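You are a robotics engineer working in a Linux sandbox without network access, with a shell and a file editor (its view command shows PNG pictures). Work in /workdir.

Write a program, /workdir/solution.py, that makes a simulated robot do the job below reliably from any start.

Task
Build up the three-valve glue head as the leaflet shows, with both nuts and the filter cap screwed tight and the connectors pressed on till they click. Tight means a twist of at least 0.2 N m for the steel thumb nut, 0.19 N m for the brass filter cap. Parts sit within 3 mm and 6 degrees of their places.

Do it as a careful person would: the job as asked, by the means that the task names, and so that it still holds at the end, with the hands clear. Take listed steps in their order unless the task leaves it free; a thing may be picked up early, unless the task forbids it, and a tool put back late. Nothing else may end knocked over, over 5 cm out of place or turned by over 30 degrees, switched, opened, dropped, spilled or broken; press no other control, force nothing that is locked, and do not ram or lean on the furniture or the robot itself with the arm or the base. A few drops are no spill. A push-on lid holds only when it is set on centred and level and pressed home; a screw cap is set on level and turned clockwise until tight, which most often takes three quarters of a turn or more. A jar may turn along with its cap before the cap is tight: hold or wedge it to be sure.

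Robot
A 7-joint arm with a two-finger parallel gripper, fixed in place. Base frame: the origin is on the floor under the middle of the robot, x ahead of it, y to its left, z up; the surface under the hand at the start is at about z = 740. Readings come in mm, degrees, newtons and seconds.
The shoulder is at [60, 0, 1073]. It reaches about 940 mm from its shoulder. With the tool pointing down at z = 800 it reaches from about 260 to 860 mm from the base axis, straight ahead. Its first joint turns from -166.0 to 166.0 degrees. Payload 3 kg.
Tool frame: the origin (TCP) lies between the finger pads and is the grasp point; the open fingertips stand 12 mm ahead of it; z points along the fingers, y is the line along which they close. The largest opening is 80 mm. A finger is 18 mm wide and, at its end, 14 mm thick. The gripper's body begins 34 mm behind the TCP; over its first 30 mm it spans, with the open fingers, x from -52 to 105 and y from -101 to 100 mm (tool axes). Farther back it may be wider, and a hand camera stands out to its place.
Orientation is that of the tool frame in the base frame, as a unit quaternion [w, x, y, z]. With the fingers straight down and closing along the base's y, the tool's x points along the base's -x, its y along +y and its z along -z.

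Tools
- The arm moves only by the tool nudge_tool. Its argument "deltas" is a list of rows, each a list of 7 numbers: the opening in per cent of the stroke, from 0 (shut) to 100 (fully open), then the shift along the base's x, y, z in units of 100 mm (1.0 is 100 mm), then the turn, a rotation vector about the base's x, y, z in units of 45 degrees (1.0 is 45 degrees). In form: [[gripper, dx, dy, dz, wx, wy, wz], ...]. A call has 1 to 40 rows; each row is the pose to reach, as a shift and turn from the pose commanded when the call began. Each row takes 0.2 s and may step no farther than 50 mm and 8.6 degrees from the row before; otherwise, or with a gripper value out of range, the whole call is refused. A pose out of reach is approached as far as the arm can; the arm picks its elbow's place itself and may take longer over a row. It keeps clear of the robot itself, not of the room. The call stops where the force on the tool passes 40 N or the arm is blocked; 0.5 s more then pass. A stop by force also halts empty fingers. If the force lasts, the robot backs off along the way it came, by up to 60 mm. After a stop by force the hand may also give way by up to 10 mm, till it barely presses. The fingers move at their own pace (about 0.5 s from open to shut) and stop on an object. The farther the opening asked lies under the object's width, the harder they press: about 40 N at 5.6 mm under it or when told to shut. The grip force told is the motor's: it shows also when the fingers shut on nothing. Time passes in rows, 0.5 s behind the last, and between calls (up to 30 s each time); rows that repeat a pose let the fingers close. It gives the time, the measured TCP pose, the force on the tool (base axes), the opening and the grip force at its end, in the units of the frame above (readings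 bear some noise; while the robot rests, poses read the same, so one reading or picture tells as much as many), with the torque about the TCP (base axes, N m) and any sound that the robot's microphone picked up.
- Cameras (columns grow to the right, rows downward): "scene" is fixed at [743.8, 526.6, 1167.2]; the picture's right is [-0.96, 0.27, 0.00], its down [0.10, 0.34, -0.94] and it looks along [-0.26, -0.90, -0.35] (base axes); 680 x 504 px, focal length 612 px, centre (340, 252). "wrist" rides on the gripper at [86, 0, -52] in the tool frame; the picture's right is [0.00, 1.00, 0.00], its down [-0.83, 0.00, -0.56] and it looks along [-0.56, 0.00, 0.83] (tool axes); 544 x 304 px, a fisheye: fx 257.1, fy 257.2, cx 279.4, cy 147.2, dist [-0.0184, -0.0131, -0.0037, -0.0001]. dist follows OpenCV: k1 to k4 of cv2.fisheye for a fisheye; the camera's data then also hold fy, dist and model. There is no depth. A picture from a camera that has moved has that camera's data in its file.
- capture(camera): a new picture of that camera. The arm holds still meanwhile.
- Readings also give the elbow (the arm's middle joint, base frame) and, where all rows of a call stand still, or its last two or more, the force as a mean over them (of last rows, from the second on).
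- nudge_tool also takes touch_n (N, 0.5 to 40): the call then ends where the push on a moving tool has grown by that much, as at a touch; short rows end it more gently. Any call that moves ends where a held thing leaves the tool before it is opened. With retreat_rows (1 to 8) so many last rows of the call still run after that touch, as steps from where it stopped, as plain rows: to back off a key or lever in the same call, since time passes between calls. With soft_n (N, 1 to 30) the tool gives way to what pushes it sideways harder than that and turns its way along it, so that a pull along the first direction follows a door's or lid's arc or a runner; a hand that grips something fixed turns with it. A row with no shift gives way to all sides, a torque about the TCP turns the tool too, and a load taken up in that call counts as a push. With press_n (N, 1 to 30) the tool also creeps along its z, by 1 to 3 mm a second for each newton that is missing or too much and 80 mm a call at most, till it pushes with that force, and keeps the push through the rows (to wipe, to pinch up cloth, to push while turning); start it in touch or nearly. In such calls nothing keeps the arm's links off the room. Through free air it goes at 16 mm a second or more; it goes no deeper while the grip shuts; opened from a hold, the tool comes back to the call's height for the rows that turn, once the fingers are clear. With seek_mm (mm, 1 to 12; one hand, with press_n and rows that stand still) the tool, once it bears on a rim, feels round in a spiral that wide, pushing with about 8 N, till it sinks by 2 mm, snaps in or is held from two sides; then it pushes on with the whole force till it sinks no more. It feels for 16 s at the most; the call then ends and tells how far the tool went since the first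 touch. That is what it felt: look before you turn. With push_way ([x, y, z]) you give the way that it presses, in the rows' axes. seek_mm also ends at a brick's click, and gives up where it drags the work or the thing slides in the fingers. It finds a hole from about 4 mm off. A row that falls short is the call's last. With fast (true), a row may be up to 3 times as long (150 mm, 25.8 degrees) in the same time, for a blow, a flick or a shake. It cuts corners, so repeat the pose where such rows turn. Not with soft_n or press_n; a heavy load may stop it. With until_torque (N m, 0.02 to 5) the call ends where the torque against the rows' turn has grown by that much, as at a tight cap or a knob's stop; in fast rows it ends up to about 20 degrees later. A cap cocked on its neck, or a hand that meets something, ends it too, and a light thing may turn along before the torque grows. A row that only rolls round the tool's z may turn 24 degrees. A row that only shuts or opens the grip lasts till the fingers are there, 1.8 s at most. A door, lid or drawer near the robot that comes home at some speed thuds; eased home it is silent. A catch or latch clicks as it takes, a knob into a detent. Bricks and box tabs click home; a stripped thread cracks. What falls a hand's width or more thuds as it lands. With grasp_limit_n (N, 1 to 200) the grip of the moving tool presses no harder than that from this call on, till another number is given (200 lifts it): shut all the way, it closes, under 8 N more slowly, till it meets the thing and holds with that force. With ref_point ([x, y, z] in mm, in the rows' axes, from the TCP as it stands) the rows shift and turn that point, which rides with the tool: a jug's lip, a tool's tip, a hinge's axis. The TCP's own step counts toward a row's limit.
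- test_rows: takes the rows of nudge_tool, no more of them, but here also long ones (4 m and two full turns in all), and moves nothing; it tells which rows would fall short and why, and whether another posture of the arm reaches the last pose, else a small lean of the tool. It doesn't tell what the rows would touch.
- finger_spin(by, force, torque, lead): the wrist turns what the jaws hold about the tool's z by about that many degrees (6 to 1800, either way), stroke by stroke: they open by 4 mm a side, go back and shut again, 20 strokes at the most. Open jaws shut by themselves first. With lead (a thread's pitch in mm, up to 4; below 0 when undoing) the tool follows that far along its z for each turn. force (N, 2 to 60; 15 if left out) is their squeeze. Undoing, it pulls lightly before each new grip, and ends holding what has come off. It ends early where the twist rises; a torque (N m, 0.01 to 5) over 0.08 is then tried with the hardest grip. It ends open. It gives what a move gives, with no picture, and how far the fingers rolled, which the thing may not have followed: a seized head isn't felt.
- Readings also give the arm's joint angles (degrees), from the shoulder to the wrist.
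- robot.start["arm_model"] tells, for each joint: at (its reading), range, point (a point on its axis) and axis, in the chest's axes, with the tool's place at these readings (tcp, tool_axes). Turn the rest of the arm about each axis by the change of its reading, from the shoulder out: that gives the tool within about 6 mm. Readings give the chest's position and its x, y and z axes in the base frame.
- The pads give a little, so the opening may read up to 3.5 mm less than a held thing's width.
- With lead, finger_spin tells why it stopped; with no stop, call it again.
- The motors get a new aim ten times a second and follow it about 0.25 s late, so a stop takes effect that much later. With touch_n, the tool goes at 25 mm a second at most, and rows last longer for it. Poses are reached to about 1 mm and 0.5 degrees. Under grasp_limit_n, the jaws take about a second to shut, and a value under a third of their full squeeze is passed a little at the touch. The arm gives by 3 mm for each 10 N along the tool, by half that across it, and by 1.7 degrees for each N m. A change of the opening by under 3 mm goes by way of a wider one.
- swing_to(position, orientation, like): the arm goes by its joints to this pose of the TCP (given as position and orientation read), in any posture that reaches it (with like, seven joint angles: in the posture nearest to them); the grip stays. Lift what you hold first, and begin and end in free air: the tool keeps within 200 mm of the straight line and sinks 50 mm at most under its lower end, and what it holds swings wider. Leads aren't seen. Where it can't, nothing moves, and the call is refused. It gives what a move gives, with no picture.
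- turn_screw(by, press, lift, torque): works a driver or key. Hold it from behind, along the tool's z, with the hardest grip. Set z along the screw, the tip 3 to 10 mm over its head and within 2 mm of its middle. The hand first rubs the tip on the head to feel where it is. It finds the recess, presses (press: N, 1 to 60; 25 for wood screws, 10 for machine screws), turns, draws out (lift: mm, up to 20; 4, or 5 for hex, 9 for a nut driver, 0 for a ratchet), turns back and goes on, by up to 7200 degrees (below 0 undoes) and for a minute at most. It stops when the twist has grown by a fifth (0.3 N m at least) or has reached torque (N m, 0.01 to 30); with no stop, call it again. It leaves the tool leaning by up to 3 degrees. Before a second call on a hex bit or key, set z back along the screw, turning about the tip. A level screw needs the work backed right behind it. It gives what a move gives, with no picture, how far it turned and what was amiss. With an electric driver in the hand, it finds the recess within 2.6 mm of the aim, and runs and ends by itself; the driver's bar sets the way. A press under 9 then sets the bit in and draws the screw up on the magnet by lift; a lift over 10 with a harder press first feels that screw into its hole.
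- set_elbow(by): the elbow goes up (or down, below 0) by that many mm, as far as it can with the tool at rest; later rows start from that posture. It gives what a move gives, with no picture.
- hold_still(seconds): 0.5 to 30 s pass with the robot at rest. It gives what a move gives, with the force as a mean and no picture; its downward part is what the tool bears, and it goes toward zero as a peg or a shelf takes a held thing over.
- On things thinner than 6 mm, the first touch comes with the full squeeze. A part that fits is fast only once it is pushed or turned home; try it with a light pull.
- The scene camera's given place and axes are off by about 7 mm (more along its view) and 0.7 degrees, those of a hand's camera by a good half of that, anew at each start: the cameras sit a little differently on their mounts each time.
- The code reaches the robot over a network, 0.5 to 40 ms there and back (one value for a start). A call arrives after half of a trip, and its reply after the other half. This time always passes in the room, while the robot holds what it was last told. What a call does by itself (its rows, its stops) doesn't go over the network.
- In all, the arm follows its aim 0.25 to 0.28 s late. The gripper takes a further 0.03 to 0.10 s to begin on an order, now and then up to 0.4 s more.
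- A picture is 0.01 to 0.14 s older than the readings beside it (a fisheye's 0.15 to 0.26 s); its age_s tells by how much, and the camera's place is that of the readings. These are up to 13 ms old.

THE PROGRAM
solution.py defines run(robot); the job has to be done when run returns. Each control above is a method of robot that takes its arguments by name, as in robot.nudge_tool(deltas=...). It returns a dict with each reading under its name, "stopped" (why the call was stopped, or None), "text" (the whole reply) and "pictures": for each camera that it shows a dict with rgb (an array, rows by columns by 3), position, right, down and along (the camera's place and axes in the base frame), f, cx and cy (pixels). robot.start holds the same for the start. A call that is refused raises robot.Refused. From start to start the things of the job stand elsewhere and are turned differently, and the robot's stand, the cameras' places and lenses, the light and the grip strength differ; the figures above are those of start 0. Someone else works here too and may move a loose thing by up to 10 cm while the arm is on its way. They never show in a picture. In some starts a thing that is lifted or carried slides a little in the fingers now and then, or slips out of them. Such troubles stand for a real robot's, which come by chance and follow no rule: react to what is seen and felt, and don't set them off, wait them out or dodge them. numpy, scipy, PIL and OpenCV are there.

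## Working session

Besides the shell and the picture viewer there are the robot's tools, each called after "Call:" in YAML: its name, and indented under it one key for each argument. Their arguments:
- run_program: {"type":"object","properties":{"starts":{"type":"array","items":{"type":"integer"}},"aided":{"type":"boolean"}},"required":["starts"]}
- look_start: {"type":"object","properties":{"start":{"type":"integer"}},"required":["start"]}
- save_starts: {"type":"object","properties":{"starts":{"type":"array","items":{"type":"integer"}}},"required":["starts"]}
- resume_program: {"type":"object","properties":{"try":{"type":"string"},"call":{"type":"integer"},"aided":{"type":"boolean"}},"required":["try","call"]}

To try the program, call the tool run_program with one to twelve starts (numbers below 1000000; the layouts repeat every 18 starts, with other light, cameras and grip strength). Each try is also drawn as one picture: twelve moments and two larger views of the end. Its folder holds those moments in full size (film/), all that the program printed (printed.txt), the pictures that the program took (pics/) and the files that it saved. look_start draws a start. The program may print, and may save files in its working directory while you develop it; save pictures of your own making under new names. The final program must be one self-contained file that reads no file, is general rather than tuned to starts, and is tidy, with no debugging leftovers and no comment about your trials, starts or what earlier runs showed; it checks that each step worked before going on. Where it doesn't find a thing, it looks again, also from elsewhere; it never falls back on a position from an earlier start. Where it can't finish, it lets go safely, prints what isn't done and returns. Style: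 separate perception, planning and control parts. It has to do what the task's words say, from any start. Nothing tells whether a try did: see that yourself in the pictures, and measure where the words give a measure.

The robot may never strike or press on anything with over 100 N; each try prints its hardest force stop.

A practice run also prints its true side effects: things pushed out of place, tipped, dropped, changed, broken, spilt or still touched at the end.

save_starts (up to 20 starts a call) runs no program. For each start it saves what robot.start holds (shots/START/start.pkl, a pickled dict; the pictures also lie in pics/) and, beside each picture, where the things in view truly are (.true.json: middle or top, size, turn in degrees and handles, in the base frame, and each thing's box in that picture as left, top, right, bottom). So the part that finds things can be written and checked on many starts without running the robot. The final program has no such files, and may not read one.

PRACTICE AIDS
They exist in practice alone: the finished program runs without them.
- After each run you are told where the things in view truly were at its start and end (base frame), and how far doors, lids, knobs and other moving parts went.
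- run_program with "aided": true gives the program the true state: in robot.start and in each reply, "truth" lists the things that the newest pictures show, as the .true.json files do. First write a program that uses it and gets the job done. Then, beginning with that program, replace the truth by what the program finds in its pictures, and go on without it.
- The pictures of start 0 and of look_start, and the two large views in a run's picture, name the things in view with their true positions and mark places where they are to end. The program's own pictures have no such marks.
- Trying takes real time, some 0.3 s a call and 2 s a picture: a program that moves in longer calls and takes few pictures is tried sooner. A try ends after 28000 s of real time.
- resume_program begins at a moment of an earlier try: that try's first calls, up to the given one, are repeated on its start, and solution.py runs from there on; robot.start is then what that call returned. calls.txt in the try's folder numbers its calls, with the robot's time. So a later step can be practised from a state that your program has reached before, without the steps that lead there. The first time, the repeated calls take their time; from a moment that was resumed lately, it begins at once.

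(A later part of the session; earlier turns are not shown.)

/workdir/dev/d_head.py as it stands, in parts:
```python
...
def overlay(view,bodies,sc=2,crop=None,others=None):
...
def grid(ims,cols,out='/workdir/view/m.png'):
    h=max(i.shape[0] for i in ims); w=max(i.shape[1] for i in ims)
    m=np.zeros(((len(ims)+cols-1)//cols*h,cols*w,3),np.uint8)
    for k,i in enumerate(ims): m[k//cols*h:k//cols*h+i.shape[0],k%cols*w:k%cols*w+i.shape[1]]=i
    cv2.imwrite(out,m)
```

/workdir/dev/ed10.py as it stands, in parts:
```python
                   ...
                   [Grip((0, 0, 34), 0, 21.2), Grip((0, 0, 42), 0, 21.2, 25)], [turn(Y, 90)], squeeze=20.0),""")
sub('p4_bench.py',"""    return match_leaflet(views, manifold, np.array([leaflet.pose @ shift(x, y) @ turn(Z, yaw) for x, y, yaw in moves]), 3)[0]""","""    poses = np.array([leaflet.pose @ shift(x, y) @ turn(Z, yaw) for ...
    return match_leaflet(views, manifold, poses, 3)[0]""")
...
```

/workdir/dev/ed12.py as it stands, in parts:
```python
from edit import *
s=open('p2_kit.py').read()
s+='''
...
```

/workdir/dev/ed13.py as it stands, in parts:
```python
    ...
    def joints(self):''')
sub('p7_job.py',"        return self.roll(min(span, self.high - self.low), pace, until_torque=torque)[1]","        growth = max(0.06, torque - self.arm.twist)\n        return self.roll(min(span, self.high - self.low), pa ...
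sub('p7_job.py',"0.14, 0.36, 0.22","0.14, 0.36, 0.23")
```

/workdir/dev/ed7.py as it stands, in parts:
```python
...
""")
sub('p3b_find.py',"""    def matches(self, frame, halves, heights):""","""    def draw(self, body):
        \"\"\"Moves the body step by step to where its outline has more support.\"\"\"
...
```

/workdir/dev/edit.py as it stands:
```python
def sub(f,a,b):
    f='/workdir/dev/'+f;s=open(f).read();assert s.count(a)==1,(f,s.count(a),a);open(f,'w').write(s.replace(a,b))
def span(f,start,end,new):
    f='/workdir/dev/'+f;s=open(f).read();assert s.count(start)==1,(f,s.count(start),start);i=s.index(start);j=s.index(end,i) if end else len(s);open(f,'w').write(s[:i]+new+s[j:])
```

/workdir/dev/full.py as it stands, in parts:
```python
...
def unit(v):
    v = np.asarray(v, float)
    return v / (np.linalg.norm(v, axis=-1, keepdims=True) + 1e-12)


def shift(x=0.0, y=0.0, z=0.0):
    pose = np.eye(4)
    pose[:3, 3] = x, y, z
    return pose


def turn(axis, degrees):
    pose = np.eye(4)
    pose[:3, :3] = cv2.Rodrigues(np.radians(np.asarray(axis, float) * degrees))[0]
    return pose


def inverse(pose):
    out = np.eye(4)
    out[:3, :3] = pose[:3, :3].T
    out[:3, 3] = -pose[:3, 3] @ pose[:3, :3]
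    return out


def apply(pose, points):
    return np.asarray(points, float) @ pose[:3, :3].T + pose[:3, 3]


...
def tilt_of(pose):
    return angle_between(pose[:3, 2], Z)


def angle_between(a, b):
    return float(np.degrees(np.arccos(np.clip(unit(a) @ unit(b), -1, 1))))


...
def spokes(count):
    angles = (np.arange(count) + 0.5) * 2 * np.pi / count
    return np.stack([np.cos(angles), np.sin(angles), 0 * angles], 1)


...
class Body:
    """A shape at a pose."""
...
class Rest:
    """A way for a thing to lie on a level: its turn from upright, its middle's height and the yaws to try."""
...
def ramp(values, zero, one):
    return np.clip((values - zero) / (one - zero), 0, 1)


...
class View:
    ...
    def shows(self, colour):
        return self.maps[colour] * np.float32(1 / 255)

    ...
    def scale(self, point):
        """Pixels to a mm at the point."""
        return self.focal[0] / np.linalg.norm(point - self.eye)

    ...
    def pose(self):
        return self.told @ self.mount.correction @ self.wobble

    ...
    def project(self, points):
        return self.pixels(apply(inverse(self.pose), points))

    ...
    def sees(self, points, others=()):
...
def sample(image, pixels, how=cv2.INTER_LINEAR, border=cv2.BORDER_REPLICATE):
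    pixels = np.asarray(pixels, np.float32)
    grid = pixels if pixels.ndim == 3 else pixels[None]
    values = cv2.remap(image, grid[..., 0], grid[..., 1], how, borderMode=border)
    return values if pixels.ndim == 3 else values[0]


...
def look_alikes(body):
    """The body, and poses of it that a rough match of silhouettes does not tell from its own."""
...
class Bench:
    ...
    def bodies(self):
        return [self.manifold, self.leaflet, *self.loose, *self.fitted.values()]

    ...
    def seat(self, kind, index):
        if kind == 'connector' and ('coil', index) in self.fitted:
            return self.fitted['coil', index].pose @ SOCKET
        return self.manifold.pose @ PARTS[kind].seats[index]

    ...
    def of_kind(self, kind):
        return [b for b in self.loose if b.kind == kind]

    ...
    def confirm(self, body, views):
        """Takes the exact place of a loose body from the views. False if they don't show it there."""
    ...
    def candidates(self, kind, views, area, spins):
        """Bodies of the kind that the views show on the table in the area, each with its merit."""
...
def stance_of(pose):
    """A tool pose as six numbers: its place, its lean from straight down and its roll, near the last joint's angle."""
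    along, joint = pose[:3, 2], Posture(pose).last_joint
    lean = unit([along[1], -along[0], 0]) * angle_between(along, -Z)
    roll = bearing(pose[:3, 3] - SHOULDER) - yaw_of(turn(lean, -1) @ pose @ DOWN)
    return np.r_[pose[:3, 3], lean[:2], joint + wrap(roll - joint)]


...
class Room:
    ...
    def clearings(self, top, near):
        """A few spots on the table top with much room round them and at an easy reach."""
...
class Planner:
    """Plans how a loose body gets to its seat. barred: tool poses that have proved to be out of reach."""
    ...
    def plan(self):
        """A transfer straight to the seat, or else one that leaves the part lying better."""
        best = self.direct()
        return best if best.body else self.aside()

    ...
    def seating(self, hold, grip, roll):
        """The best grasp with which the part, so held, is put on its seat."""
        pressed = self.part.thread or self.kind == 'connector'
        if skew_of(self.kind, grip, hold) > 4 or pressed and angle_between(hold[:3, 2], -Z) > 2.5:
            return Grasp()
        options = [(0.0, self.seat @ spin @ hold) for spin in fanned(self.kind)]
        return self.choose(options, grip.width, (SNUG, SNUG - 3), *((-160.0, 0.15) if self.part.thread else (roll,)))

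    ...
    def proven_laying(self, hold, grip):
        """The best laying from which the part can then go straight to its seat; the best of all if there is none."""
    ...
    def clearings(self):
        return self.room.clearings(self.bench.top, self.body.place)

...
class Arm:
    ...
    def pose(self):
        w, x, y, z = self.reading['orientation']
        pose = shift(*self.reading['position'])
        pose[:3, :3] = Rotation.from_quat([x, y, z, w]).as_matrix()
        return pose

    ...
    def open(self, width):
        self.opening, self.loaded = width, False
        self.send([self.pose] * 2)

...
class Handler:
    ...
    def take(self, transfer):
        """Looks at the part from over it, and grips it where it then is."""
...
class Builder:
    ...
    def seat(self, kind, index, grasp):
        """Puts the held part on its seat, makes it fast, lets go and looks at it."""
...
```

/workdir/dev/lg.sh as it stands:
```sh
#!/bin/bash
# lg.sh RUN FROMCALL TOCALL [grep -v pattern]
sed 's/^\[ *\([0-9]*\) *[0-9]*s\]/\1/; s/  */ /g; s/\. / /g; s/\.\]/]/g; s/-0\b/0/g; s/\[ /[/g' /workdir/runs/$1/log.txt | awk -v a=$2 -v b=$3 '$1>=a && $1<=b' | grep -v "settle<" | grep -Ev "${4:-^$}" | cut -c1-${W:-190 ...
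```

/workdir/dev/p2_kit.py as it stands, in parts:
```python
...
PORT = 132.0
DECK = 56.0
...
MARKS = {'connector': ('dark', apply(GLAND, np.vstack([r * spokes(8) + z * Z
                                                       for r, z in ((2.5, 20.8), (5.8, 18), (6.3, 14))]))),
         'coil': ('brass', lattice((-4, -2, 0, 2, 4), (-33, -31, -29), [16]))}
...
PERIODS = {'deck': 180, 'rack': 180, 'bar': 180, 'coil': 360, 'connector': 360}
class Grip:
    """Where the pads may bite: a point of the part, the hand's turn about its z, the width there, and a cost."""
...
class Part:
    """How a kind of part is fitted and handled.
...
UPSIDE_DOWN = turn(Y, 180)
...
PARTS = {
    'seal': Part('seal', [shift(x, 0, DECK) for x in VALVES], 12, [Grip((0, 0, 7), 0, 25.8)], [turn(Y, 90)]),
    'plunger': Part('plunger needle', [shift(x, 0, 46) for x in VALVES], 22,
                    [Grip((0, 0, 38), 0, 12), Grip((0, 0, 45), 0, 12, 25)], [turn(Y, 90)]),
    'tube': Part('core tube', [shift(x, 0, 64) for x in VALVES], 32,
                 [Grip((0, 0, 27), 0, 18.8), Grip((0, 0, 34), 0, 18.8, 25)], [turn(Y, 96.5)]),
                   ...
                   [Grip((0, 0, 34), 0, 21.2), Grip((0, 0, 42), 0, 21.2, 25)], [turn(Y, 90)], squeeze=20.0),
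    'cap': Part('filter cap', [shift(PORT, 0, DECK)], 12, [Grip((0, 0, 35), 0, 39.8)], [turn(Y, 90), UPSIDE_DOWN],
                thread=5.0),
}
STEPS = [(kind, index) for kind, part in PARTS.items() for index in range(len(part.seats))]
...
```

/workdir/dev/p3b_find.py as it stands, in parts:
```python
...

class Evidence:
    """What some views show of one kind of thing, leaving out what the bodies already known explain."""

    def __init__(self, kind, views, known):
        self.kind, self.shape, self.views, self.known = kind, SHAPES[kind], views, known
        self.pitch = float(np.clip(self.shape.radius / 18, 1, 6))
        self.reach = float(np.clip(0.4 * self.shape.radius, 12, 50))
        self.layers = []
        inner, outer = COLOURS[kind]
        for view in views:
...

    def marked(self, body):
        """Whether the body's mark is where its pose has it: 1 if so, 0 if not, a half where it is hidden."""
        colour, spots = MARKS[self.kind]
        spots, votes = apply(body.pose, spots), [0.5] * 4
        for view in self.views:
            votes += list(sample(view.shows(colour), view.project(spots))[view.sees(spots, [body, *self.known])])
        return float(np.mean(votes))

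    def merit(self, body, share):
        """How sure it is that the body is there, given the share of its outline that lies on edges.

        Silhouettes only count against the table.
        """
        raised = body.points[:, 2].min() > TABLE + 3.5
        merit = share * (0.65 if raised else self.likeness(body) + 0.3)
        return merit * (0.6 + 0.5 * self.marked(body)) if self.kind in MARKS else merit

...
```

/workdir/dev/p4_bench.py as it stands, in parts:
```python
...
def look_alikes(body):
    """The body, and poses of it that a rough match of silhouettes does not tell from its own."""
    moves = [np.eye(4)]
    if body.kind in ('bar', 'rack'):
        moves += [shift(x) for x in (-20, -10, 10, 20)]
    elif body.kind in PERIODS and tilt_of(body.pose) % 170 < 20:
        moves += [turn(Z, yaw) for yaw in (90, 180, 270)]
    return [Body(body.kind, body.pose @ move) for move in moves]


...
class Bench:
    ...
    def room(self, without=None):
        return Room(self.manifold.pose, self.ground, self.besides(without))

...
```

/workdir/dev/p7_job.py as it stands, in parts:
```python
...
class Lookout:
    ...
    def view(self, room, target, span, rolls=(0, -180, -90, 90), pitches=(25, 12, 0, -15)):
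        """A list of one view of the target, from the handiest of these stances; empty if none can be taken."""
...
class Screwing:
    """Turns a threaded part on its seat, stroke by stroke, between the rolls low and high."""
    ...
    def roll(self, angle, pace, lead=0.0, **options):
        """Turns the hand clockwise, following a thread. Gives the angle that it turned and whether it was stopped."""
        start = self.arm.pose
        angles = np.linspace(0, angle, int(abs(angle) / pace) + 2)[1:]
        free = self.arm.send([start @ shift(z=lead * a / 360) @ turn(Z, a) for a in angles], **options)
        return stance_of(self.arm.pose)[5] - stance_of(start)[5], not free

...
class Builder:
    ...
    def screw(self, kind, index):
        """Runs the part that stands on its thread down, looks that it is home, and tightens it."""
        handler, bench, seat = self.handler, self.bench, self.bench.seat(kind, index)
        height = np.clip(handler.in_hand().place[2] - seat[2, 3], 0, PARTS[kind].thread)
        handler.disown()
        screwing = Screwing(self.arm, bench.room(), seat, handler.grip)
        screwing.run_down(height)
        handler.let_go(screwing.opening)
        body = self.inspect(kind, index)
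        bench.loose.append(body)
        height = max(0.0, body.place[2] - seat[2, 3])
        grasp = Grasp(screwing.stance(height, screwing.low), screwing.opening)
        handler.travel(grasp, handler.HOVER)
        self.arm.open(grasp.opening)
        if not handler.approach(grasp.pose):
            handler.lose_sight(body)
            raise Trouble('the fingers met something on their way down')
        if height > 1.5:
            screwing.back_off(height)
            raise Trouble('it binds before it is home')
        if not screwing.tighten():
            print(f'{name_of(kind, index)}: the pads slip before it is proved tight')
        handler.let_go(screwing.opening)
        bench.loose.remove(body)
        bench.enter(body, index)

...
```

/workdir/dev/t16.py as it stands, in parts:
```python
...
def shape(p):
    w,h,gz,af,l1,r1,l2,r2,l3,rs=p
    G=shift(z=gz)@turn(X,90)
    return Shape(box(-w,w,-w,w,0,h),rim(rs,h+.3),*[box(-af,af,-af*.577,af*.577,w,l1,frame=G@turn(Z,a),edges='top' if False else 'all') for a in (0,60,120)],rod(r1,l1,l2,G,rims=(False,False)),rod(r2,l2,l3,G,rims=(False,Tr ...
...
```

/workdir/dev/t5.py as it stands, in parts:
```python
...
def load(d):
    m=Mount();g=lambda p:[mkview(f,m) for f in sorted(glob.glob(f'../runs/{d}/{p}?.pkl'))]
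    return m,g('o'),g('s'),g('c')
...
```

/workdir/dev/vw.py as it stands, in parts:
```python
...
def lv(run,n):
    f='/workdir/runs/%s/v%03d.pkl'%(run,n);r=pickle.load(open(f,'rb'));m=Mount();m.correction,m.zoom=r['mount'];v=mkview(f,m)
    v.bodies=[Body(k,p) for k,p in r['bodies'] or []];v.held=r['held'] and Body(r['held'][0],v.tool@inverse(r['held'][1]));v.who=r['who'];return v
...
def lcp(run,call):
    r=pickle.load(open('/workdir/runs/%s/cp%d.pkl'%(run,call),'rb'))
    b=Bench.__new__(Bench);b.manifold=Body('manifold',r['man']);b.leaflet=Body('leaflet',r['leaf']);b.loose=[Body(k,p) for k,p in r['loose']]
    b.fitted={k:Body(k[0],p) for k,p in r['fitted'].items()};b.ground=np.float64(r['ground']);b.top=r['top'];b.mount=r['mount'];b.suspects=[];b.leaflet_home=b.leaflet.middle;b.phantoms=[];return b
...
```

```bash
cd /workdir/dev; sed -n 1,170p p6_arm.py
```

```text
# ----------------------------------------------------------------------------------------------
# Control: moving the arm
# ----------------------------------------------------------------------------------------------


class Trouble(Exception):
    """A step that did not work out. WEIGHT: how much it counts toward giving up."""
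    WEIGHT = 1.0


class OutOfReach(Trouble):
    """The arm cannot get to a pose; nothing has moved."""
    WEIGHT = 0.3


class Missing(Trouble):
    """A search all over the bench did not find the part."""
    WEIGHT = 4.0


class Slip(Trouble):
    """The part has left the fingers."""


def paced(poses, step, angle=8.0):
    """Rows along the poses (the first is where the tool is), none longer than step or turning more than angle."""
    gaps = [np.linalg.norm(gap(a, b), axis=1) for a, b in zip(poses, poses[1:])]
    clock = np.r_[0, np.cumsum([max(move / step, spin / angle) + 1e-6 for move, spin in gaps])]
    marks = np.interp(np.linspace(0, clock[-1], int(clock[-1]) + 2)[1:], clock, np.arange(len(poses)))
    firsts = np.minimum(marks.astype(int), len(poses) - 2)
    return [between(poses[k], poses[k + 1], mark - k) for k, mark in zip(firsts, marks)]


class Arm:
    """The arm, the gripper and the hand camera. Moves are reckoned from the pose as it was last read."""
    COMPLIANCE = np.array([0.15, 0.15, 0.3])

    def __init__(self, robot):
        self.robot = robot
        self.reading = robot.start
        self.opening = self.width
        self.mount = Mount()
        self.camera = inverse(self.pose) @ View(robot.start['pictures']['wrist']).told
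        self.loaded = False
        self.clicks = 0

    @property
    def pose(self):
        w, x, y, z = self.reading['orientation']
        pose = shift(*self.reading['position'])
        pose[:3, :3] = Rotation.from_quat([x, y, z, w]).as_matrix()
        return pose

    @property
    def width(self):
        return float(self.reading['width'])

    @property
    def force(self):
        return np.array(self.reading.get('mean force', self.reading['wrist_force']), float)

    @property
    def twist(self):
        """The torque in N m with which a thing in the fingers resists being turned clockwise about the upright."""
        return float(self.reading['torque'][2])

    @property
    def joints(self):
        return self.reading['joint angles']

    def rows(self, start, poses):
        """The poses as shifts and turns from start; a turn runs on past half a circle without a jump."""
        grip, rows, last = float(np.clip(self.opening / 0.8, 0, 100)), [], np.zeros(3)
        for move, spin in (gap(start, pose) for pose in poses):
            last = min(spin, spin - 360 * unit(spin), key=lambda choice: np.linalg.norm(choice - last))
            rows.append([grip, *map(float, np.r_[move / 100, last / 45])])
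        return rows

    def send(self, poses, **options):
        """Runs the rows, in as many calls as they need. False if one was stopped.

        A stop for a finger that comes off a part already let go is of no account.
        """
        start = self.pose
        while poses:
            turned = np.cumsum([np.linalg.norm(gap(a, b)[1]) for a, b in zip([start, *poses], poses[:40])])
            count = max(1, np.count_nonzero(turned < 170))
            try:
                self.reading = self.robot.nudge_tool(deltas=self.rows(start, poses[:count]), **options)
            except self.robot.Refused as refusal:
                raise Trouble(f'a move was refused ({refusal})') from refusal
            self.clicks += 'snap' in str(self.reading.get('heard'))
            parted = re.search(r'row (\d+).*left the tool', str(self.reading['stopped']))
            if self.loaded and (self.width < 4 or parted):
                raise Slip('the part slipped out of the fingers')
            if parted:
                row = min(int(parted[1]), count)
                start, poses = self.pose, paced([self.pose, poses[row - 1]], 10) + poses[row:]
            elif self.reading['stopped']:
                return False
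            else:
                start, poses = poses[count - 1], poses[count:]
        return True

    def move(self, goal, step=20.0, rest=0, **options):
        return self.send(paced([self.pose, goal], step) + [goal] * rest, **options)

    def rise(self, height, step=15.0, **options):
        return self.move(shift(z=height) @ self.pose, step, **options)

    def raise_elbow(self):
        """Brings the elbow back up where it has wandered aside, provided that the wrist is high enough to swing."""
        if abs(self.joints[2]) > 28 and Posture(self.pose, self.joints[6]).balls[0, 2] > TABLE + 270:
            self.reading = self.robot.set_elbow(by=200)

    def reaches(self, legs):
        """Asks the robot whether it can run along the legs."""
        poses = paced([self.pose, *itertools.chain(*legs)], 80, 25)[:39] + [legs[-1][-1]]
        return 'would fall short' not in self.robot.test_rows(deltas=self.rows(self.pose, poses))['text']

    def follow(self, legs):
        """Runs the legs of a route, slowly on the way up and down, and comes to rest at their ends."""
        rows = []
        for leg, speed in zip(legs, (15, 25 if self.loaded else 42, 15)):
            if len(leg) > 2 or distance(*leg) > 1 or len(legs) == 1:
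                rows += paced(leg, speed) + [leg[-1]]
        if not self.send(rows + rows[-1:]):
            raise Trouble(f'the arm was stopped on its way ({self.reading["stopped"]})')

    def settle(self, goal, slack=0.45):
        """Takes out the small error with which a pose is reached."""
        for _ in range(6):
            move, spin = gap(self.pose, goal)
            if np.hypot(*move[:2]) < slack and abs(move[2]) < 2 * slack and np.linalg.norm(spin) < 0.7:
                return
            if np.linalg.norm(self.force) > 6 or not self.move(between(self.pose, goal, 0.85), 10, rest=1):
                return

    def unload(self, keep=0.0):
        """Gives way to the force on the tool, so that nothing springs when the fingers open. keep: a push to leave."""
        if 'mean force' not in self.reading:
            self.send([self.pose] * 3)
        for _ in range(4):
            excess, axes = self.force - keep * Z, self.pose[:3, :3]
            if np.linalg.norm(excess) < 4:
                return
            self.move(shift(*0.8 * axes @ (self.COMPLIANCE * (excess @ axes))) @ self.pose, 3, rest=3)

    def squeeze(self, force):
        """Shuts the fingers; a little higher up if they catch on something."""
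        self.opening = 0.0
        if not self.send([self.pose] * 2, grasp_limit_n=force):
            self.rise(1, rest=5)

    def open(self, width):
        self.opening, self.loaded = width, False
        self.send([self.pose] * 2)

    def look(self):
        reply = self.robot.capture(camera='wrist')
        return View(reply['pictures']['wrist'], self.mount, self.pose, self.width)
```

```bash
cd /workdir/dev; cat > ed14.py <<'EOF'
from edit import *
sub('p2_kit.py',"""    'cap': Part('filter cap', [shift(PORT, 0, DECK)], 12, [Grip((0, 0, 35), 0, 39.8)], [turn(Y, 90), UPSIDE_DOWN],
                thread=5.0),""","""    'cap': Part('filter cap', [shift(PORT, 0, DECK)], 12,
                [Grip((0, 0, 35), 0, 39.8), Grip((0, 0, 22), 0, 39.8, 25), Grip((0, 0, 12), 0, 38.6, 25)],
                [turn(Y, 90), UPSIDE_DOWN], thread=5.0),""")
sub('p3b_find.py',"""class Evidence:
""",'''def mark_votes(view, body, known):
    """For each visible spot of the body's mark, how much it has the mark's colour."""
    colour, spots = MARKS[body.kind]
    spots = apply(body.pose, spots)
    return list(sample(view.shows(colour), view.project(spots))[view.sees(spots, [body, *known])])


def cap_votes(view, body, known):
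    """Votes from 0 to 1 that the cap's closed end is where its pose has it.

    On end, its open end shows as a bright ring round a dark hollow. On its side, the closed half shows ribs.
    """
    def brightness(points):
        return np.log(sample(view.image[..., 0], view.project(points), cv2.INTER_CUBIC).clip(0) + 12)

    if abs(body.pose[2, 2]) > 0.7:
        upright = body.pose[2, 2] > 0
        rings = [apply(body.pose, radius * spokes(24) + 43 * upright * Z) for radius in (17.7, 12, 7)]
        ring, *inner = [brightness(points)[view.sees(points, known)] for points in rings]
        if min(map(len, [ring, *inner])) < 12:
            return []
        hollow = ramp(np.median(ring) - np.quantile(np.concatenate(inner), 0.3), 0.2, 0.55)
        return [1 - hollow if upright else hollow] * 12
    out, ribs = spokes(144), []
    for height in (31, 11):
        strips = apply(body.pose, 20 * out[:, None] + np.outer(height + np.arange(-5, 6, 2), Z))
        facing = (unit(view.eye - strips[:, 3]) * (out @ body.pose[:3, :3].T)).sum(1) > 0.5
        profile, seen = brightness(strips).mean(1), facing & view.sees(strips[:, 3], known)
        if seen.sum() < 12:
            return []
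        ribs.append(abs(2 * profile - np.roll(profile, 2) - np.roll(profile, -2))[seen].mean() + 0.005)
    return [ramp(np.log(ribs[0] / ribs[1]), -0.7, 0.7)] * 12


class Evidence:
''')
span('p3b_find.py',"    def marked(self, body):","    def merit(self, body, share):",'''    def marked(self, body):
        """Whether the body is the way round that its pose has it: 1 if so, 0 if not, a half where nothing tells."""
        votes = cap_votes if self.kind == 'cap' else mark_votes
        return float(np.mean([0.5] * 4 + [vote for view in self.views for vote in votes(view, body, self.known)]))

''')
sub('p3b_find.py',"if self.kind in MARKS else merit","if self.kind in (*MARKS, 'cap') else merit")
sub('p4_bench.py',"""    elif body.kind in PERIODS and tilt_of""","""    elif body.kind == 'cap':
        moves += [shift(*2 * body.shape.middle) @ UPSIDE_DOWN]
    elif body.kind in PERIODS and tilt_of""")
sub('p7_job.py',"Screwing(self.arm, bench.room(), seat, handler.grip)","Screwing(self.arm, bench.room(), seat, PARTS[kind].grips[0])")
EOF
cat edit.py; python3 ed14.py; grep -n "def merit" -B3 -A10 p3b_find.py
```

```text
def sub(f,a,b):
    f='/workdir/dev/'+f;s=open(f).read();assert s.count(a)==1,(f,s.count(a),a);open(f,'w').write(s.replace(a,b))
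def span(f,start,end,new):
    f='/workdir/dev/'+f;s=open(f).read();assert s.count(start)==1,(f,s.count(start),start);i=s.index(start);j=s.index(end,i) if end else len(s);open(f,'w').write(s[:i]+new+s[j:])
128-        votes = cap_votes if self.kind == 'cap' else mark_votes
129-        return float(np.mean([0.5] * 4 + [vote for view in self.views for vote in votes(view, body, self.known)]))
130-
131:    def merit(self, body, share):
132-        """How sure it is that the body is there, given the share of its outline that lies on edges.
133-
134-        Silhouettes only count against the table.
135-        """
136-        raised = body.points[:, 2].min() > TABLE + 3.5
137-        merit = share * (0.65 if raised else self.likeness(body) + 0.3)
138-        return merit * (0.6 + 0.5 * self.marked(body)) if self.kind in (*MARKS, 'cap') else merit
139-
140-    def matches(self, spots, rests, level=TABLE):
141-        """For each spot and rest, the body on the level nearby whose silhouettes match best, with its score."""
```

```bash
cd /workdir/dev; cat > t82.py <<'EOF'
__name__='x';exec(open('vw.py').read())
def bench_at(run,v):
    cps=sorted(glob.glob('/workdir/runs/%s/cp*.pkl'%run),key=lambda f:int(re.findall(r'cp(\d+)',f)[0]));b=lcp(run,int(re.findall(r'cp(\d+)',cps[-1])[0]))
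    b.manifold,b.leaflet=v.bodies[:2];b.loose=[x for x in v.bodies[2:]];b.fitted={};return b
if sys.argv[1]=='o':
  for run,N,p in (('038_start84',(212,213,214),(294,22,22)),('038_start85',range(122,125),(149,170,20)),('038_start85',range(127,130),(329,27,20)),('038_start85',range(131,134),(333,6,21)),('038_start89',range(132,135),(177,184,20)),('038_start90',range(196,199),(172,-191,22))):
    V=[lv(run,n) for n in N];b=bench_at(run,V[-1]);b.loose=[x for x in b.loose if x.kind!='cap']
    C=b.candidates('cap',V,(shift(*apply(b.manifold.pose,p)),170,170),[np.eye(4)]+PARTS['cap'].lies)
    C=sorted(C,key=lambda e:-e[0]);print(run,[(round(m,2),np.round(x.pose[:3,2],1)) for m,x in C[:4]])
    c=C[0][1];b.loose.append(c);v=lv(run,N[-1]+1+(run[-2:]=='85' and N[0]==122));p0=c.pose
    for flip in (0,1):
        c.pose=p0@(shift(z=43)@UPSIDE_DOWN if flip else np.eye(4));print('   confirm',b.confirm(c,[v]),np.round(c.pose[:3,2],1))
else:
  R=[]
  for run,n,p,sh,who,sc in pickle.load(open('caps_up.pkl','rb')):
    v=lv(run,n)
    if v.held: continue
    c=Body('cap',p);oth=[b for b in v.bodies if b.kind!='cap'];e=Evidence('cap',[v],oth)
    m=[e.merit(t,fit(t,[v],(2,2,0,0,0,4),oth)) for t in look_alikes(c)];R.append((m[0]-m[1],m[0],e.marked(c),sc,run,n,who))
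  for r in sorted(R)[:10]: print(r)
  print(np.quantile([r[1] for r in R if r[3]>1.3],[0,.05,.5]))
EOF
python3 t82.py o; python3 t82.py u
```

```text
038_start84 [(0.7, array([-0.,  0., -1.])), (0.7, array([-0.,  0., -1.])), (0.42, array([-0., -0.,  1.])), (0.42, array([-0., -0.,  1.]))]
   confirm True [ 0.  0. -1.]
   confirm True [ 0.  0. -1.]
038_start85 [(0.63, array([-1., -0.,  0.])), (0.45, array([ 1., -0.,  0.])), (0.35, array([ 0., -0.,  1.]))]
   confirm True [-1. -0.  0.]
   confirm True [-1. -0.  0.]
038_start85 [(0.67, array([-1. , -0.2, -0. ])), (0.32, array([ 1. ,  0.3, -0. ]))]
   confirm True [-1.  -0.3 -0. ]
   confirm True [-1.  -0.3 -0. ]
038_start85 [(0.64, array([-0.,  0., -1.])), (0.64, array([-0.,  0., -1.])), (0.37, array([ 0., -0.,  1.])), (0.37, array([ 0., -0.,  1.]))]
   confirm True [-0.  0. -1.]
   confirm True [-0.  0. -1.]
038_start89 [(0.71, array([ 1. , -0.3,  0. ])), (0.34, array([-1. ,  0.3,  0. ]))]
   confirm True [ 1.  -0.3  0. ]
   confirm True [ 1.  -0.3  0. ]
038_start90 [(0.78, array([-0.,  0., -1.])), (0.78, array([-0.,  0., -1.])), (0.46, array([ 0.6, -0.8, -0. ])), (0.4, array([0., 0., 1.]))]
   confirm True [-0.  0. -1.]
   confirm True [-0.  0. -1.]
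(0.1920573982277783, 0.5403021149229614, 0.6795986592769623, np.float64(0.6756008869176063), '036_start67', 69, 'take')
(0.2439587978614743, 0.43972780914841897, 0.875, np.float64(0.6341954874513939), '037_start78', 71, 'inspect<seat')
(0.2829385580487758, 0.6890649260985828, 0.875, np.float64(0.5263147485212998), '036_start70', 65, 'inspect<screw<seat')
(0.2829434040935819, 0.6368950363188473, 0.875, np.float64(0.5571528441309309), '036_start71', 86, 'view<circle<examine<look_for<seek')
(0.3015837623145343, 0.7254978424257147, 0.875, np.float64(0.566508085296015), '036_start70', 68, 'inspect<screw<seat')
(0.31094033061522636, 0.7517552993874649, 0.875, np.float64(0.6736072435268976), '036_start71', 84, 'view<circle<examine<look_for<seek')
(0.32059140872965, 0.8832710930721718, 0.875, np.float64(0.6401846520656204), '036_start72', 78, 'view<circle<examine<look_for<seek')
(0.3236606146750887, 0.5351991706617898, 0.875, np.float64(1.4820744463178834), '036_start70', 69, 'take')
(0.32409184941697056, 0.8235561430834932, 0.7830818593502045, np.float64(0.6830328176398257), '036_start68', 44, 'take')
(0.33270038639636496, 0.7684846841014513, 0.875, np.float64(0.5259854042234184), '036_start70', 71, 'inspect<seat')
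[0.54 0.6  0.79]
```

```bash
cd /workdir/dev; cat > t83.py <<'EOF'
# every kind x rest in free space: chain of planned transfers to the seat
__name__='x';exec(open('vw.py').read())
run=sys.argv[1];kinds=sys.argv[2].split(',')
cps=sorted(int(re.findall(r'cp(\d+)',f)[0]) for f in glob.glob('/workdir/runs/%s/cp*.pkl'%run))
rng=np.random.default_rng(1)
for kind in kinds:
  for spin in [np.eye(4)]*(kind!='plunger')+PARTS[kind].lies:
    res=[];t0=time.time()
    for trial in range(int(sys.argv[3])):
        b=lcp(run,cps[-1]);b.loose=b.of_kind('rack');idx=len(PARTS[kind].seats)-1;b.fitted={}
        for st in STEPS[:STEPS.index((kind,idx))]: b.fitted[st]=Body(st[0],b.seat(*st))
        spots=b.room().clearings(b.top,b.manifold.place);s=spots[trial%len(spots)];r=Rest(kind,spin)
        body=Body(kind,shift(s[0],s[1],TABLE+r.height)@turn(Z,rng.uniform(0,360))@spin@shift(*-SHAPES[kind].middle));chain=[]
        for k in range(6):
            b.loose=b.of_kind('rack')+[body];P=Planner(b,body,b.seat(kind,idx),[]);T=P.plan()
            if not T.body: chain.append('X');break
            if P.seating(T.hold,T.grip,stance_of(T.take.pose)[5]).cost<np.inf: chain.append('seat');break
            L=P.proven_laying(T.hold,T.grip)
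            if L.pose is None: chain.append('nolay');break
            pose=L.pose@inverse(T.hold)
            sp=min([np.eye(4)]*(kind!='plunger')+PARTS[kind].lies,key=lambda s:angle_between(s[2,:3],pose[2,:3]) if kind in PERIODS else abs(tilt_of(s)-tilt_of(pose)))
            up=sp[2,:3] if kind in PERIODS else np.r_[unit(pose[2,:2])*np.sin(np.radians(tilt_of(sp))),np.cos(np.radians(tilt_of(sp)))]
            u=pose[:3,:3]@up;ax=np.cross(u,Z);tip=angle_between(u,Z);mid=apply(pose,SHAPES[kind].middle);R=turn(unit(ax),tip)@pose;R[:3,3]=0
            body=Body(kind,shift(mid[0],mid[1],TABLE+Rest(kind,sp).height)@R@shift(*-SHAPES[kind].middle));chain.append('%d(%d)'%(tilt_of(sp),tip))
        res.append('>'.join(chain))
    print(kind,round(tilt_of(spin)),np.round(spin[2,:3]),res,'%.0fs'%(time.time()-t0),flush=True)
EOF
(python3 t83.py 037_start75 cap,filter,nut,seal,plunger,tube 4 > o1.txt &  python3 t83.py 037_start75 coil,connector,bar 4 > o2.txt; wait); cat o1.txt o2.txt
```

```text
cap 0 [0. 0. 1.] ['seat', 'seat', 'seat', 'seat'] 1s
cap 90 [-1.  0.  0.] ['0(0)>seat', '0(0)>seat', '0(0)>seat', '0(0)>seat'] 10s
cap 180 [-0.  0. -1.] ['90(0)>0(4)>seat', '90(0)>0(0)>seat', '90(0)>0(0)>seat', '90(0)>0(0)>seat'] 42s
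filter 0 [0. 0. 1.] ['seat', 'seat', 'seat', 'seat'] 1s
filter 90 [-1.  0.  0.] ['seat', 'seat', 'seat', 'seat'] 2s
nut 0 [0. 0. 1.] ['seat', 'seat', 'seat', 'seat'] 1s
nut 180 [-0.  0. -1.] ['90(10)>0(9)>seat', '90(10)>0(9)>seat', '90(10)>0(9)>seat', '90(10)>0(19)>seat'] 20s
nut 90 [-1.  0.  0.] ['0(9)>seat', '0(9)>seat', '0(19)>seat', '0(9)>seat'] 5s
nut 50 [-1.  0.  1.] ['0(0)>seat', 'seat', '0(0)>seat', 'seat'] 4s
seal 0 [0. 0. 1.] ['seat', 'seat', 'seat', 'seat'] 5s
seal 90 [-1.  0.  0.] ['0(14)>seat', '0(14)>seat', '0(19)>seat', '0(14)>seat'] 13s
plunger 90 [-1.  0.  0.] ['seat', '90(0)>seat', '90(0)>seat', '90(0)>seat'] 6s
tube 0 [0. 0. 1.] ['seat', 'seat', 'seat', 'seat'] 1s
tube 96 [-1.  0. -0.] ['seat', '0(14)>seat', 'seat', 'seat'] 3s
coil 0 [0. 0. 1.] ['seat', 'seat', 'seat', 'seat'] 1s
coil 90 [-1.  0.  0.] ['0(0)>seat', '0(0)>seat', '0(0)>seat', '0(0)>seat'] 5s
coil 90 [1. 0. 0.] ['seat', '0(15)>seat', 'seat', 'seat'] 2s
coil 90 [ 0. -1.  0.] ['0(10)>seat', '0(0)>seat', '0(15)>seat', '0(10)>seat'] 5s
coil 180 [-0.  0. -1.] ['90(10)>0(5)>seat', '90(10)>0(0)>seat', '90(10)>0(0)>seat', '90(10)>0(5)>seat'] 13s
connector 0 [0. 0. 1.] ['seat', 'seat', 'seat', 'seat'] 1s
connector 90 [-1.  0.  0.] ['0(10)>seat', '0(15)>seat', '0(15)>seat', '0(15)>seat'] 5s
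connector 90 [1. 0. 0.] ['0(10)>seat', '0(10)>seat', '0(10)>seat', '0(15)>seat'] 5s
connector 90 [ 0. -1.  0.] ['0(10)>seat', '0(10)>seat', '0(10)>seat', '0(10)>seat'] 4s
connector 180 [-0.  0. -1.] ['90(15)>0(10)>seat', '90(10)>0(10)>seat', '90(15)>0(10)>seat', '90(10)>0(15)>seat'] 18s
bar 0 [0. 0. 1.] ['seat', 'seat', 'seat', 'seat'] 1s
bar 90 [0. 1. 0.] ['X', 'X', 'X', 'X'] 0s
```

```bash
cd /workdir/dev; grep -H "DROP filter\|DROP seal" /workdir/runs/*/log.txt | sed 's/.*runs.//' | head -20; cat > t84.py <<'EOF'
__name__='x';exec(open('vw.py').read())
ims=[]
for kind,mx in (('filter',18),('seal',6)):
  got=[]
  for f in sorted(glob.glob('/workdir/runs/03[38]*/v*.pkl')):
    r=pickle.load(open(f,'rb'))
    if r['who']!='take': continue
    for k,p in r['bodies'] or []:
        if k==kind and tilt_of(p)>45 and np.linalg.norm(p[:2,3]-r['p'][:2])<70: got.append((f.split('/')[-2],int(f[-7:-4]),p))
  for run,n,p in got[:mx//2]:
    for m in (n-1,n):
        v=lv(run,m);c=Body(kind,p);im=cv2.resize(overlay(v,[],3,(c.middle,int(32*v.scale(c.middle)))),(190,190));cv2.putText(im,run[-2:]+' %d'%m,(3,14),0,.5,(0,255,255),1);ims.append(im)
grid(ims,6)
EOF
python3 t84.py; grep -n "DROP\|TROUBLE" /workdir/runs/038_start83/log.txt | tail -8;  grep -n "DROP\|TROUBLE" /workdir/runs/038_start86/log.txt | tail -6
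```

```text
033_start36/log.txt:[ 991 1458s] DROP filter [109. -21. 150.]
033_start37/log.txt:[1636 2490s] DROP filter [147.  18. 117.]
033_start48/log.txt:[ 785 1088s] DROP filter [132.   0. 124.]
034_start51/log.txt:[ 792 1289s] DROP filter [-18.  18. 174.]
034_start52/log.txt:[  65  252s] DROP seal [-61. -17.  88.]
034_start53/log.txt:[1051 1577s] DROP filter [103.  15. 131.]
038_start83/log.txt:[  61  284s] DROP seal [-147.  111.   76.]
038_start83/log.txt:[ 115  337s] DROP seal [-102.   98.   92.]
038_start84/log.txt:[  63  296s] DROP seal [-66.   3.  96.]
038_start84/log.txt:[1351 2373s] DROP filter [ 63. 151. 101.]
038_start87/log.txt:[  81  316s] DROP seal [  1.  -2. 150.]
038_start88/log.txt:[  61  295s] DROP seal [-67.   0.  97.]
038_start88/log.txt:[1150 1841s] DROP filter [148.  17. 119.]
038_start90/log.txt:[  65  284s] DROP seal [-113.  -10.   90.]
038_start90/log.txt:[1169 1860s] DROP filter [ 27. -95. 101.]
155:[ 131  358s] TROUBLE seal 1 it is not to be seen where it was
188:[ 155  387s] TROUBLE seal 1 it has slid in the fingers
338:[ 289  544s] DROP plunger [-32.   4. 179.]
339:[ 289  544s] TROUBLE plunger 2 let go on purpose
494:[ 399  892s] TROUBLE plunger 2 it is not to be seen where it was
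511:[ 409  952s] TROUBLE plunger 2 the hand cannot get round it as it lies
527:[ 421  992s] TROUBLE plunger 2 it is not to be seen where it was
544:[ 431 1045s] TROUBLE plunger 2 the hand cannot get round it as it lies
69:[  69  287s] DROPS from 9
335:[ 304  538s] DROP coil [  1.   1. 169.]
336:[ 304  538s] TROUBLE coil 1 let go on purpose
463:[ 431 1027s] TROUBLE coil 2 none is in sight
506:[ 474 1162s] TROUBLE coil 2 none is in sight
```

View /workdir/view/m.png

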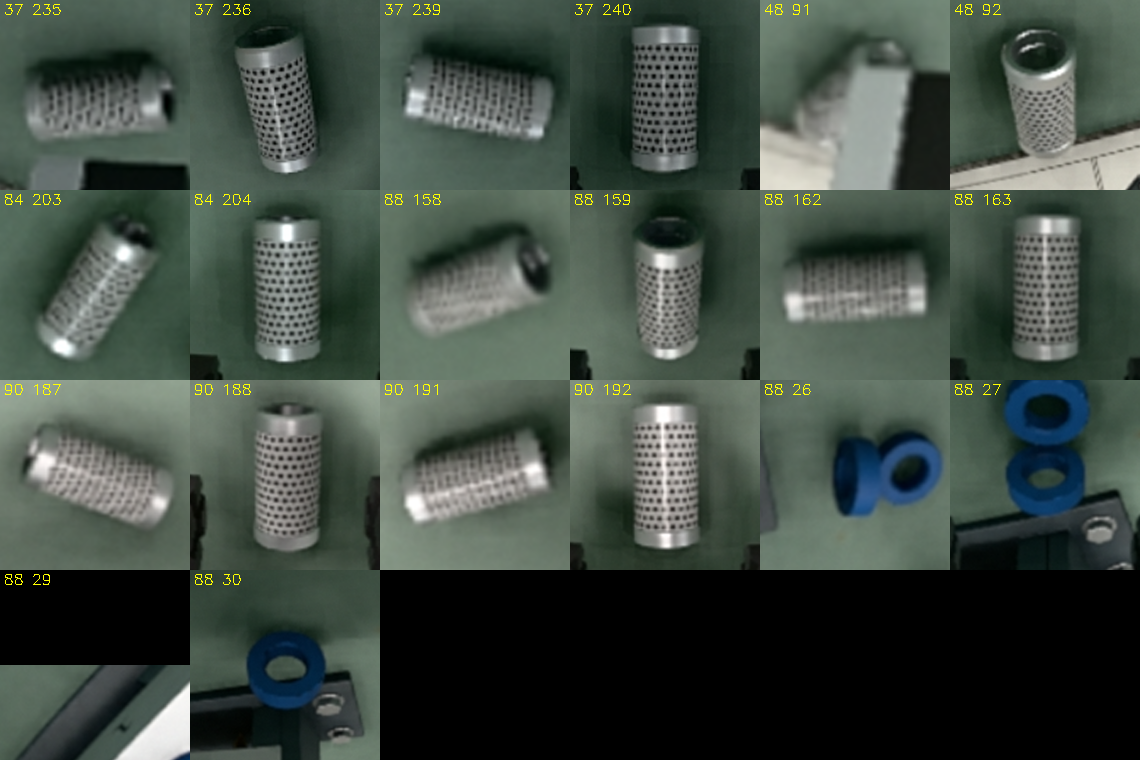

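```bash
cd /workdir/dev; W=170 ./lg.sh 038_start83 395 440 "nudge|test_rows|set_elbow" | head -60; ls /workdir/runs/038_start83/cp*.pkl | tail -8
```

```text
395 follow<follow<view<sweep<loo n9 p[381.6 122.5 215.9] q3 -5 q7 -183 F[0 -1 0] Tz 0.02 w 10.3 g 0 t 603 
396 view v080 view<sweep<look_for<seek
396 confirm review<look_for<seek bar [-313 119 5] True 1.02(0.93) 0.52(0.55) 0.65(0.64) 0.68(0.65) 0.54(0.57) truth-seen [-1.1 0.3 0.1] tilt 0 dyaw 0
396 confirm review<look_for<seek cap [286 107 21] True 0.80(0.65) 
396 confirm review<look_for<seek tube [-5 127 26] True 0.81(0.70) truth-seen [0.8 0.3 0.4] tilt 0 dyaw 0
396 confirm review<look_for<seek tube [-124 154 26] True 0.90(0.86) truth-seen [0.9 0.7 0.4] tilt 0 dyaw 0
396 confirm review<look_for<seek tube [102 -90 26] True 0.87(0.77) truth-seen [0.7 0.8 0.4] tilt 0 dyaw 0
396 confirm review<look_for<seek rack [-277 15 14] True 0.65(0.68) 0.42(0.52) 0.43(0.52) 0.45(0.51) 0.37(0.48) 
396 confirm review<look_for<seek coil [166 -120 17] True 0.82(0.69) 0.21(0.38) 0.18(0.35) 0.22(0.40) truth-seen [0.4 0.3 0 ] tilt 0 dyaw 1
396 confirm review<look_for<seek coil [263 -229 17] True 0.89(0.79) 0.34(0.55) 0.27(0.47) 0.28(0.49) truth-seen [0.7 0.6 0 ] tilt 0 dyaw -1
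396 confirm review<look_for<seek coil [492 36 17] True 0.73(0.69) 0.29(0.54) 0.24(0.48) 0.21(0.43) truth-seen [0.9 0.6 0 ] tilt 0 dyaw 0
396 confirm review<look_for<seek connector [-161 57 12] True 0.66(0.73) 0.44(0.63) 0.38(0.64) 0.40(0.55) truth-seen [-1 0.4 0.3] tilt 0 dyaw 2
396 confirm review<look_for<seek connector [303 -23 12] True 0.63(0.65) 0.40(0.60) 0.36(0.57) 0.42(0.54) (no truth near)
396 confirm review<look_for<seek connector [96 154 12] True 0.59(0.69) 0.36(0.54) 0.30(0.51) 0.34(0.59) truth-seen [-1.3 0.4 0.3] tilt 0 dyaw -2
396 confirm review<look_for<seek nut [288 266 8] True 0.70(0.78) 
396 confirm review<look_for<seek nut [378 219 8] True 0.87(0.83) 
396 confirm review<look_for<seek filter [-17 -100 23] True 0.68(0.68) truth-seen [-1.2 0.5 0.1] tilt 0 dyaw 0
396 candidates plunger [('0.58', array([-600., 239., 6]), 90), ('0.51', array([-58., 79., 6]), 90)]
398 follow<follow<view<circle<ex n25 p[-552.7 168.4 155.9] q3 -18 q7 -6 F[0 1 0] Tz 0.00 w 10.3 g 0 t 630 
399 view v081 view<circle<examine<make_room<choose
399 confirm review<examine<make_ plunger [-600 239 6] False 0.25(0.36) (no truth near)
399 candidates plunger [('0.34', array([-717., 74., 6]), 90)]
399 TROUBLE plunger 2 it is not to be seen where it was
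400 move<rise<withdraw n4 p[-552.5 167.5 191.1] q3 -18 q7 -6 F[0 0 0] Tz 0.00 w 10.3 g 0 t 631 
400 CHECKPOINT plunger 2
402 follow<follow<view<circle<ex n5 p[-551.4 166.8 155 ] q3 -17 q7 -7 F[0 0 0] Tz 0.01 w 10.3 g 0 t 633 
403 view v082 view<circle<examine<look_for<seek
403 candidates plunger [('0.31', array([-717., 73., 6]), 90)]
405 follow<follow<view<circle<ex n7 p[-654.1 14.4 157.7] q3 -16 q7 -9 F[0 0 0] Tz 0.03 w 10.3 g 0 t 635 
406 view v083 view<circle<examine<follow_up<look_for<seek
406 candidates plunger [('0.23', array([-713., -6., 6]), 90)]
406 PERCHED plunger [('0.72', array([-723., 61., 14]), 44), ('0.64', array([-717., 56., 20]), 134)]
408 follow<follow<view<circle<ex n3 p[-659.8 1.1 157.3] q3 -16 q7 -8 F[0 0 0] Tz 0.03 w 10.3 g 0 t 646 
409 view v084 view<circle<examine<make_room<choose
409 confirm review<examine<make_ plunger [-723 61 14] True 0.35(0.67) (no truth near)
409 SHOVE None False
409 SHOVE None False
409 HINDRANCE None
409 EASE None
409 TROUBLE plunger 2 the hand cannot get round it as it lies
410 move<rise<withdraw n4 p[-659.8 1 188.9] q3 -16 q7 -8 F[0 0 0] Tz 0.02 w 10.3 g 0 t 661 
410 CHECKPOINT plunger 2
412 follow<follow<view<circle<ex n5 p[-659.6 2.5 156.2] q3 -15 q7 -9 F[0 0 0] Tz 0.00 w 10.3 g 0 t 663 
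413 view v085 view<circle<examine<look_for<seek
413 candidates plunger [('0.36', array([-601., 235., 6]), 90), ('0.28', array([-718., -13., 6]), 90)]
415 follow<follow<view<circle<ex n7 p[-552.7 159.9 157.4] q3 -18 q7 -8 F[1 0 0] Tz 0.00 w 10.3 g 0 t 666 
416 view v086 view<circle<examine<follow_up<look_for<seek
416 candidates plunger [('0.29', array([-717., 74., 6]), 90)]
416 PERCHED plunger [('0.55', array([-623., 229., 78]), 57), ('0.32', array([-572., 240., 84]), 167)]
416 PLAN plunger at [-623 229 78] tilt 57: roll -29 lean 44 cant 15 op 24 c 182 -> roll -94 lean 35 cant 0 op 31 c 705 TABLE
418 follow<follow<travel<take n8 p[-611 215.7 143.1] q3 -3 q7 -43 F[0 0 0] Tz 0.01 w 10.3 g 0 t 677 
419 follow<follow<travel<take n3 p[-610.2 211.3 143.7] q3 -2 q7 -45 F[0 0 0] Tz 0.01 w 10.3 g 0 t 678 
420 open<take n2 p[-610.2 211.3 143.8] q3 -2 q7 -45 F[0 0 0] Tz 0.02 w 24.0 g 0 t 679 
421 view v087 take
421 confirm take plunger [-623 229 78] False 0.14(0.22) (no truth near)
421 TROUBLE plunger 2 it is not to be seen where it was
422 move<rise<withdraw n5 p[-610.1 211.6 189.9] q3 -3 q7 -44 F[0 -1 0] Tz 0.02 w 24.0 g 0 t 681 
422 CHECKPOINT plunger 2
424 follow<follow<view<circle<ex n8 p[-572.3 157.4 156.8] q3 -17 q7 -6 F[0 0 0] Tz 0.04 w 9.9 g 0 t 683 
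425 view v088 view<circle<examine<look_for<seek
/workdir/runs/038_start83/cp291.pkl
/workdir/runs/038_start83/cp354.pkl
/workdir/runs/038_start83/cp400.pkl
/workdir/runs/038_start83/cp410.pkl
/workdir/runs/038_start83/cp422.pkl
/workdir/runs/038_start83/cp48.pkl
/workdir/runs/038_start83/cp63.pkl
/workdir/runs/038_start83/cp98.pkl
```

```bash
cd /workdir/dev; W=200 ./lg.sh 038_start83 288 395 "follow<|move<|open<|confirm review|approach|squeeze|unload|insert" | head -70; SC=1.5 H=0 C=2 python3 vw.py 038_start83 81 84
```

```text
289 DROP plunger [-32 4 179]
289 TROUBLE plunger 2 let go on purpose
291 CHECKPOINT plunger 2
294 view v050 view<circle<examine<look_for<seek
297 view v051 view<circle<examine<look_for<seek
300 view v052 view<circle<examine<look_for<seek
300 candidates plunger [('0.43', array([-56., 60., 6]), 90)]
303 view v053 view<circle<examine<follow_up<look_for<seek
306 view v054 view<circle<examine<follow_up<look_for<seek
309 view v055 view<circle<examine<follow_up<look_for<seek
309 candidates plunger [('0.38', array([-55., 60., 6]), 90)]
309 PERCHED plunger [('0.20', array([-58., 63., 5]), 101), ('0.20', array([-58., 63., 5]), 101)]
312 view v056 view<sweep<look_for<seek
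315 view v057 view<sweep<look_for<seek
318 view v058 view<sweep<look_for<seek
321 view v059 view<sweep<look_for<seek
325 view v060 view<sweep<look_for<seek
328 view v061 view<sweep<look_for<seek
331 view v062 view<sweep<look_for<seek
334 view v063 view<sweep<look_for<seek
334 candidates plunger [('0.49', array([-55., 60., 6]), 90), ('0.31', array([511., 28., 6]), 90), ('0.21', array([169., 234., 6]), 90)]
337 view v064 view<circle<examine<make_room<choose
340 view v065 view<circle<examine<make_room<choose
343 view v066 view<circle<examine<make_room<choose
343 SHOVE ('plunger', array([-42., 74., 12]), 'by', array([-20., 35., 0]), array([4., 11., -164]), 11) True
352 shove<make_room<choose n14 p[-63.9 102.9 23.9] q3 18 q7 -156 F[1 0 0] Tz 0.02 w 2.1 g 0 t 544 {'press_n': 4, 'push_way': [0, 0, -1]} 
354 CHECKPOINT plunger 2
357 view v067 view<circle<examine<look_for<seek
360 view v068 view<circle<examine<look_for<seek
363 view v069 view<circle<examine<look_for<seek
363 candidates plunger [('0.41', array([-58., 79., 6]), 90)]
366 view v070 view<circle<examine<follow_up<look_for<seek
369 view v071 view<circle<examine<follow_up<look_for<seek
372 view v072 view<circle<examine<follow_up<look_for<seek
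372 candidates plunger [('0.44', array([-59., 81., 6]), 90)]
372 PERCHED plunger [('0.22', array([-46., 82., 14]), 144), ('0.21', array([-46., 82., 15]), 143)]
375 view v073 view<sweep<look_for<seek
378 view v074 view<sweep<look_for<seek
381 view v075 view<sweep<look_for<seek
384 view v076 view<sweep<look_for<seek
387 view v077 view<sweep<look_for<seek
390 view v078 view<sweep<look_for<seek
393 view v079 view<sweep<look_for<seek
```

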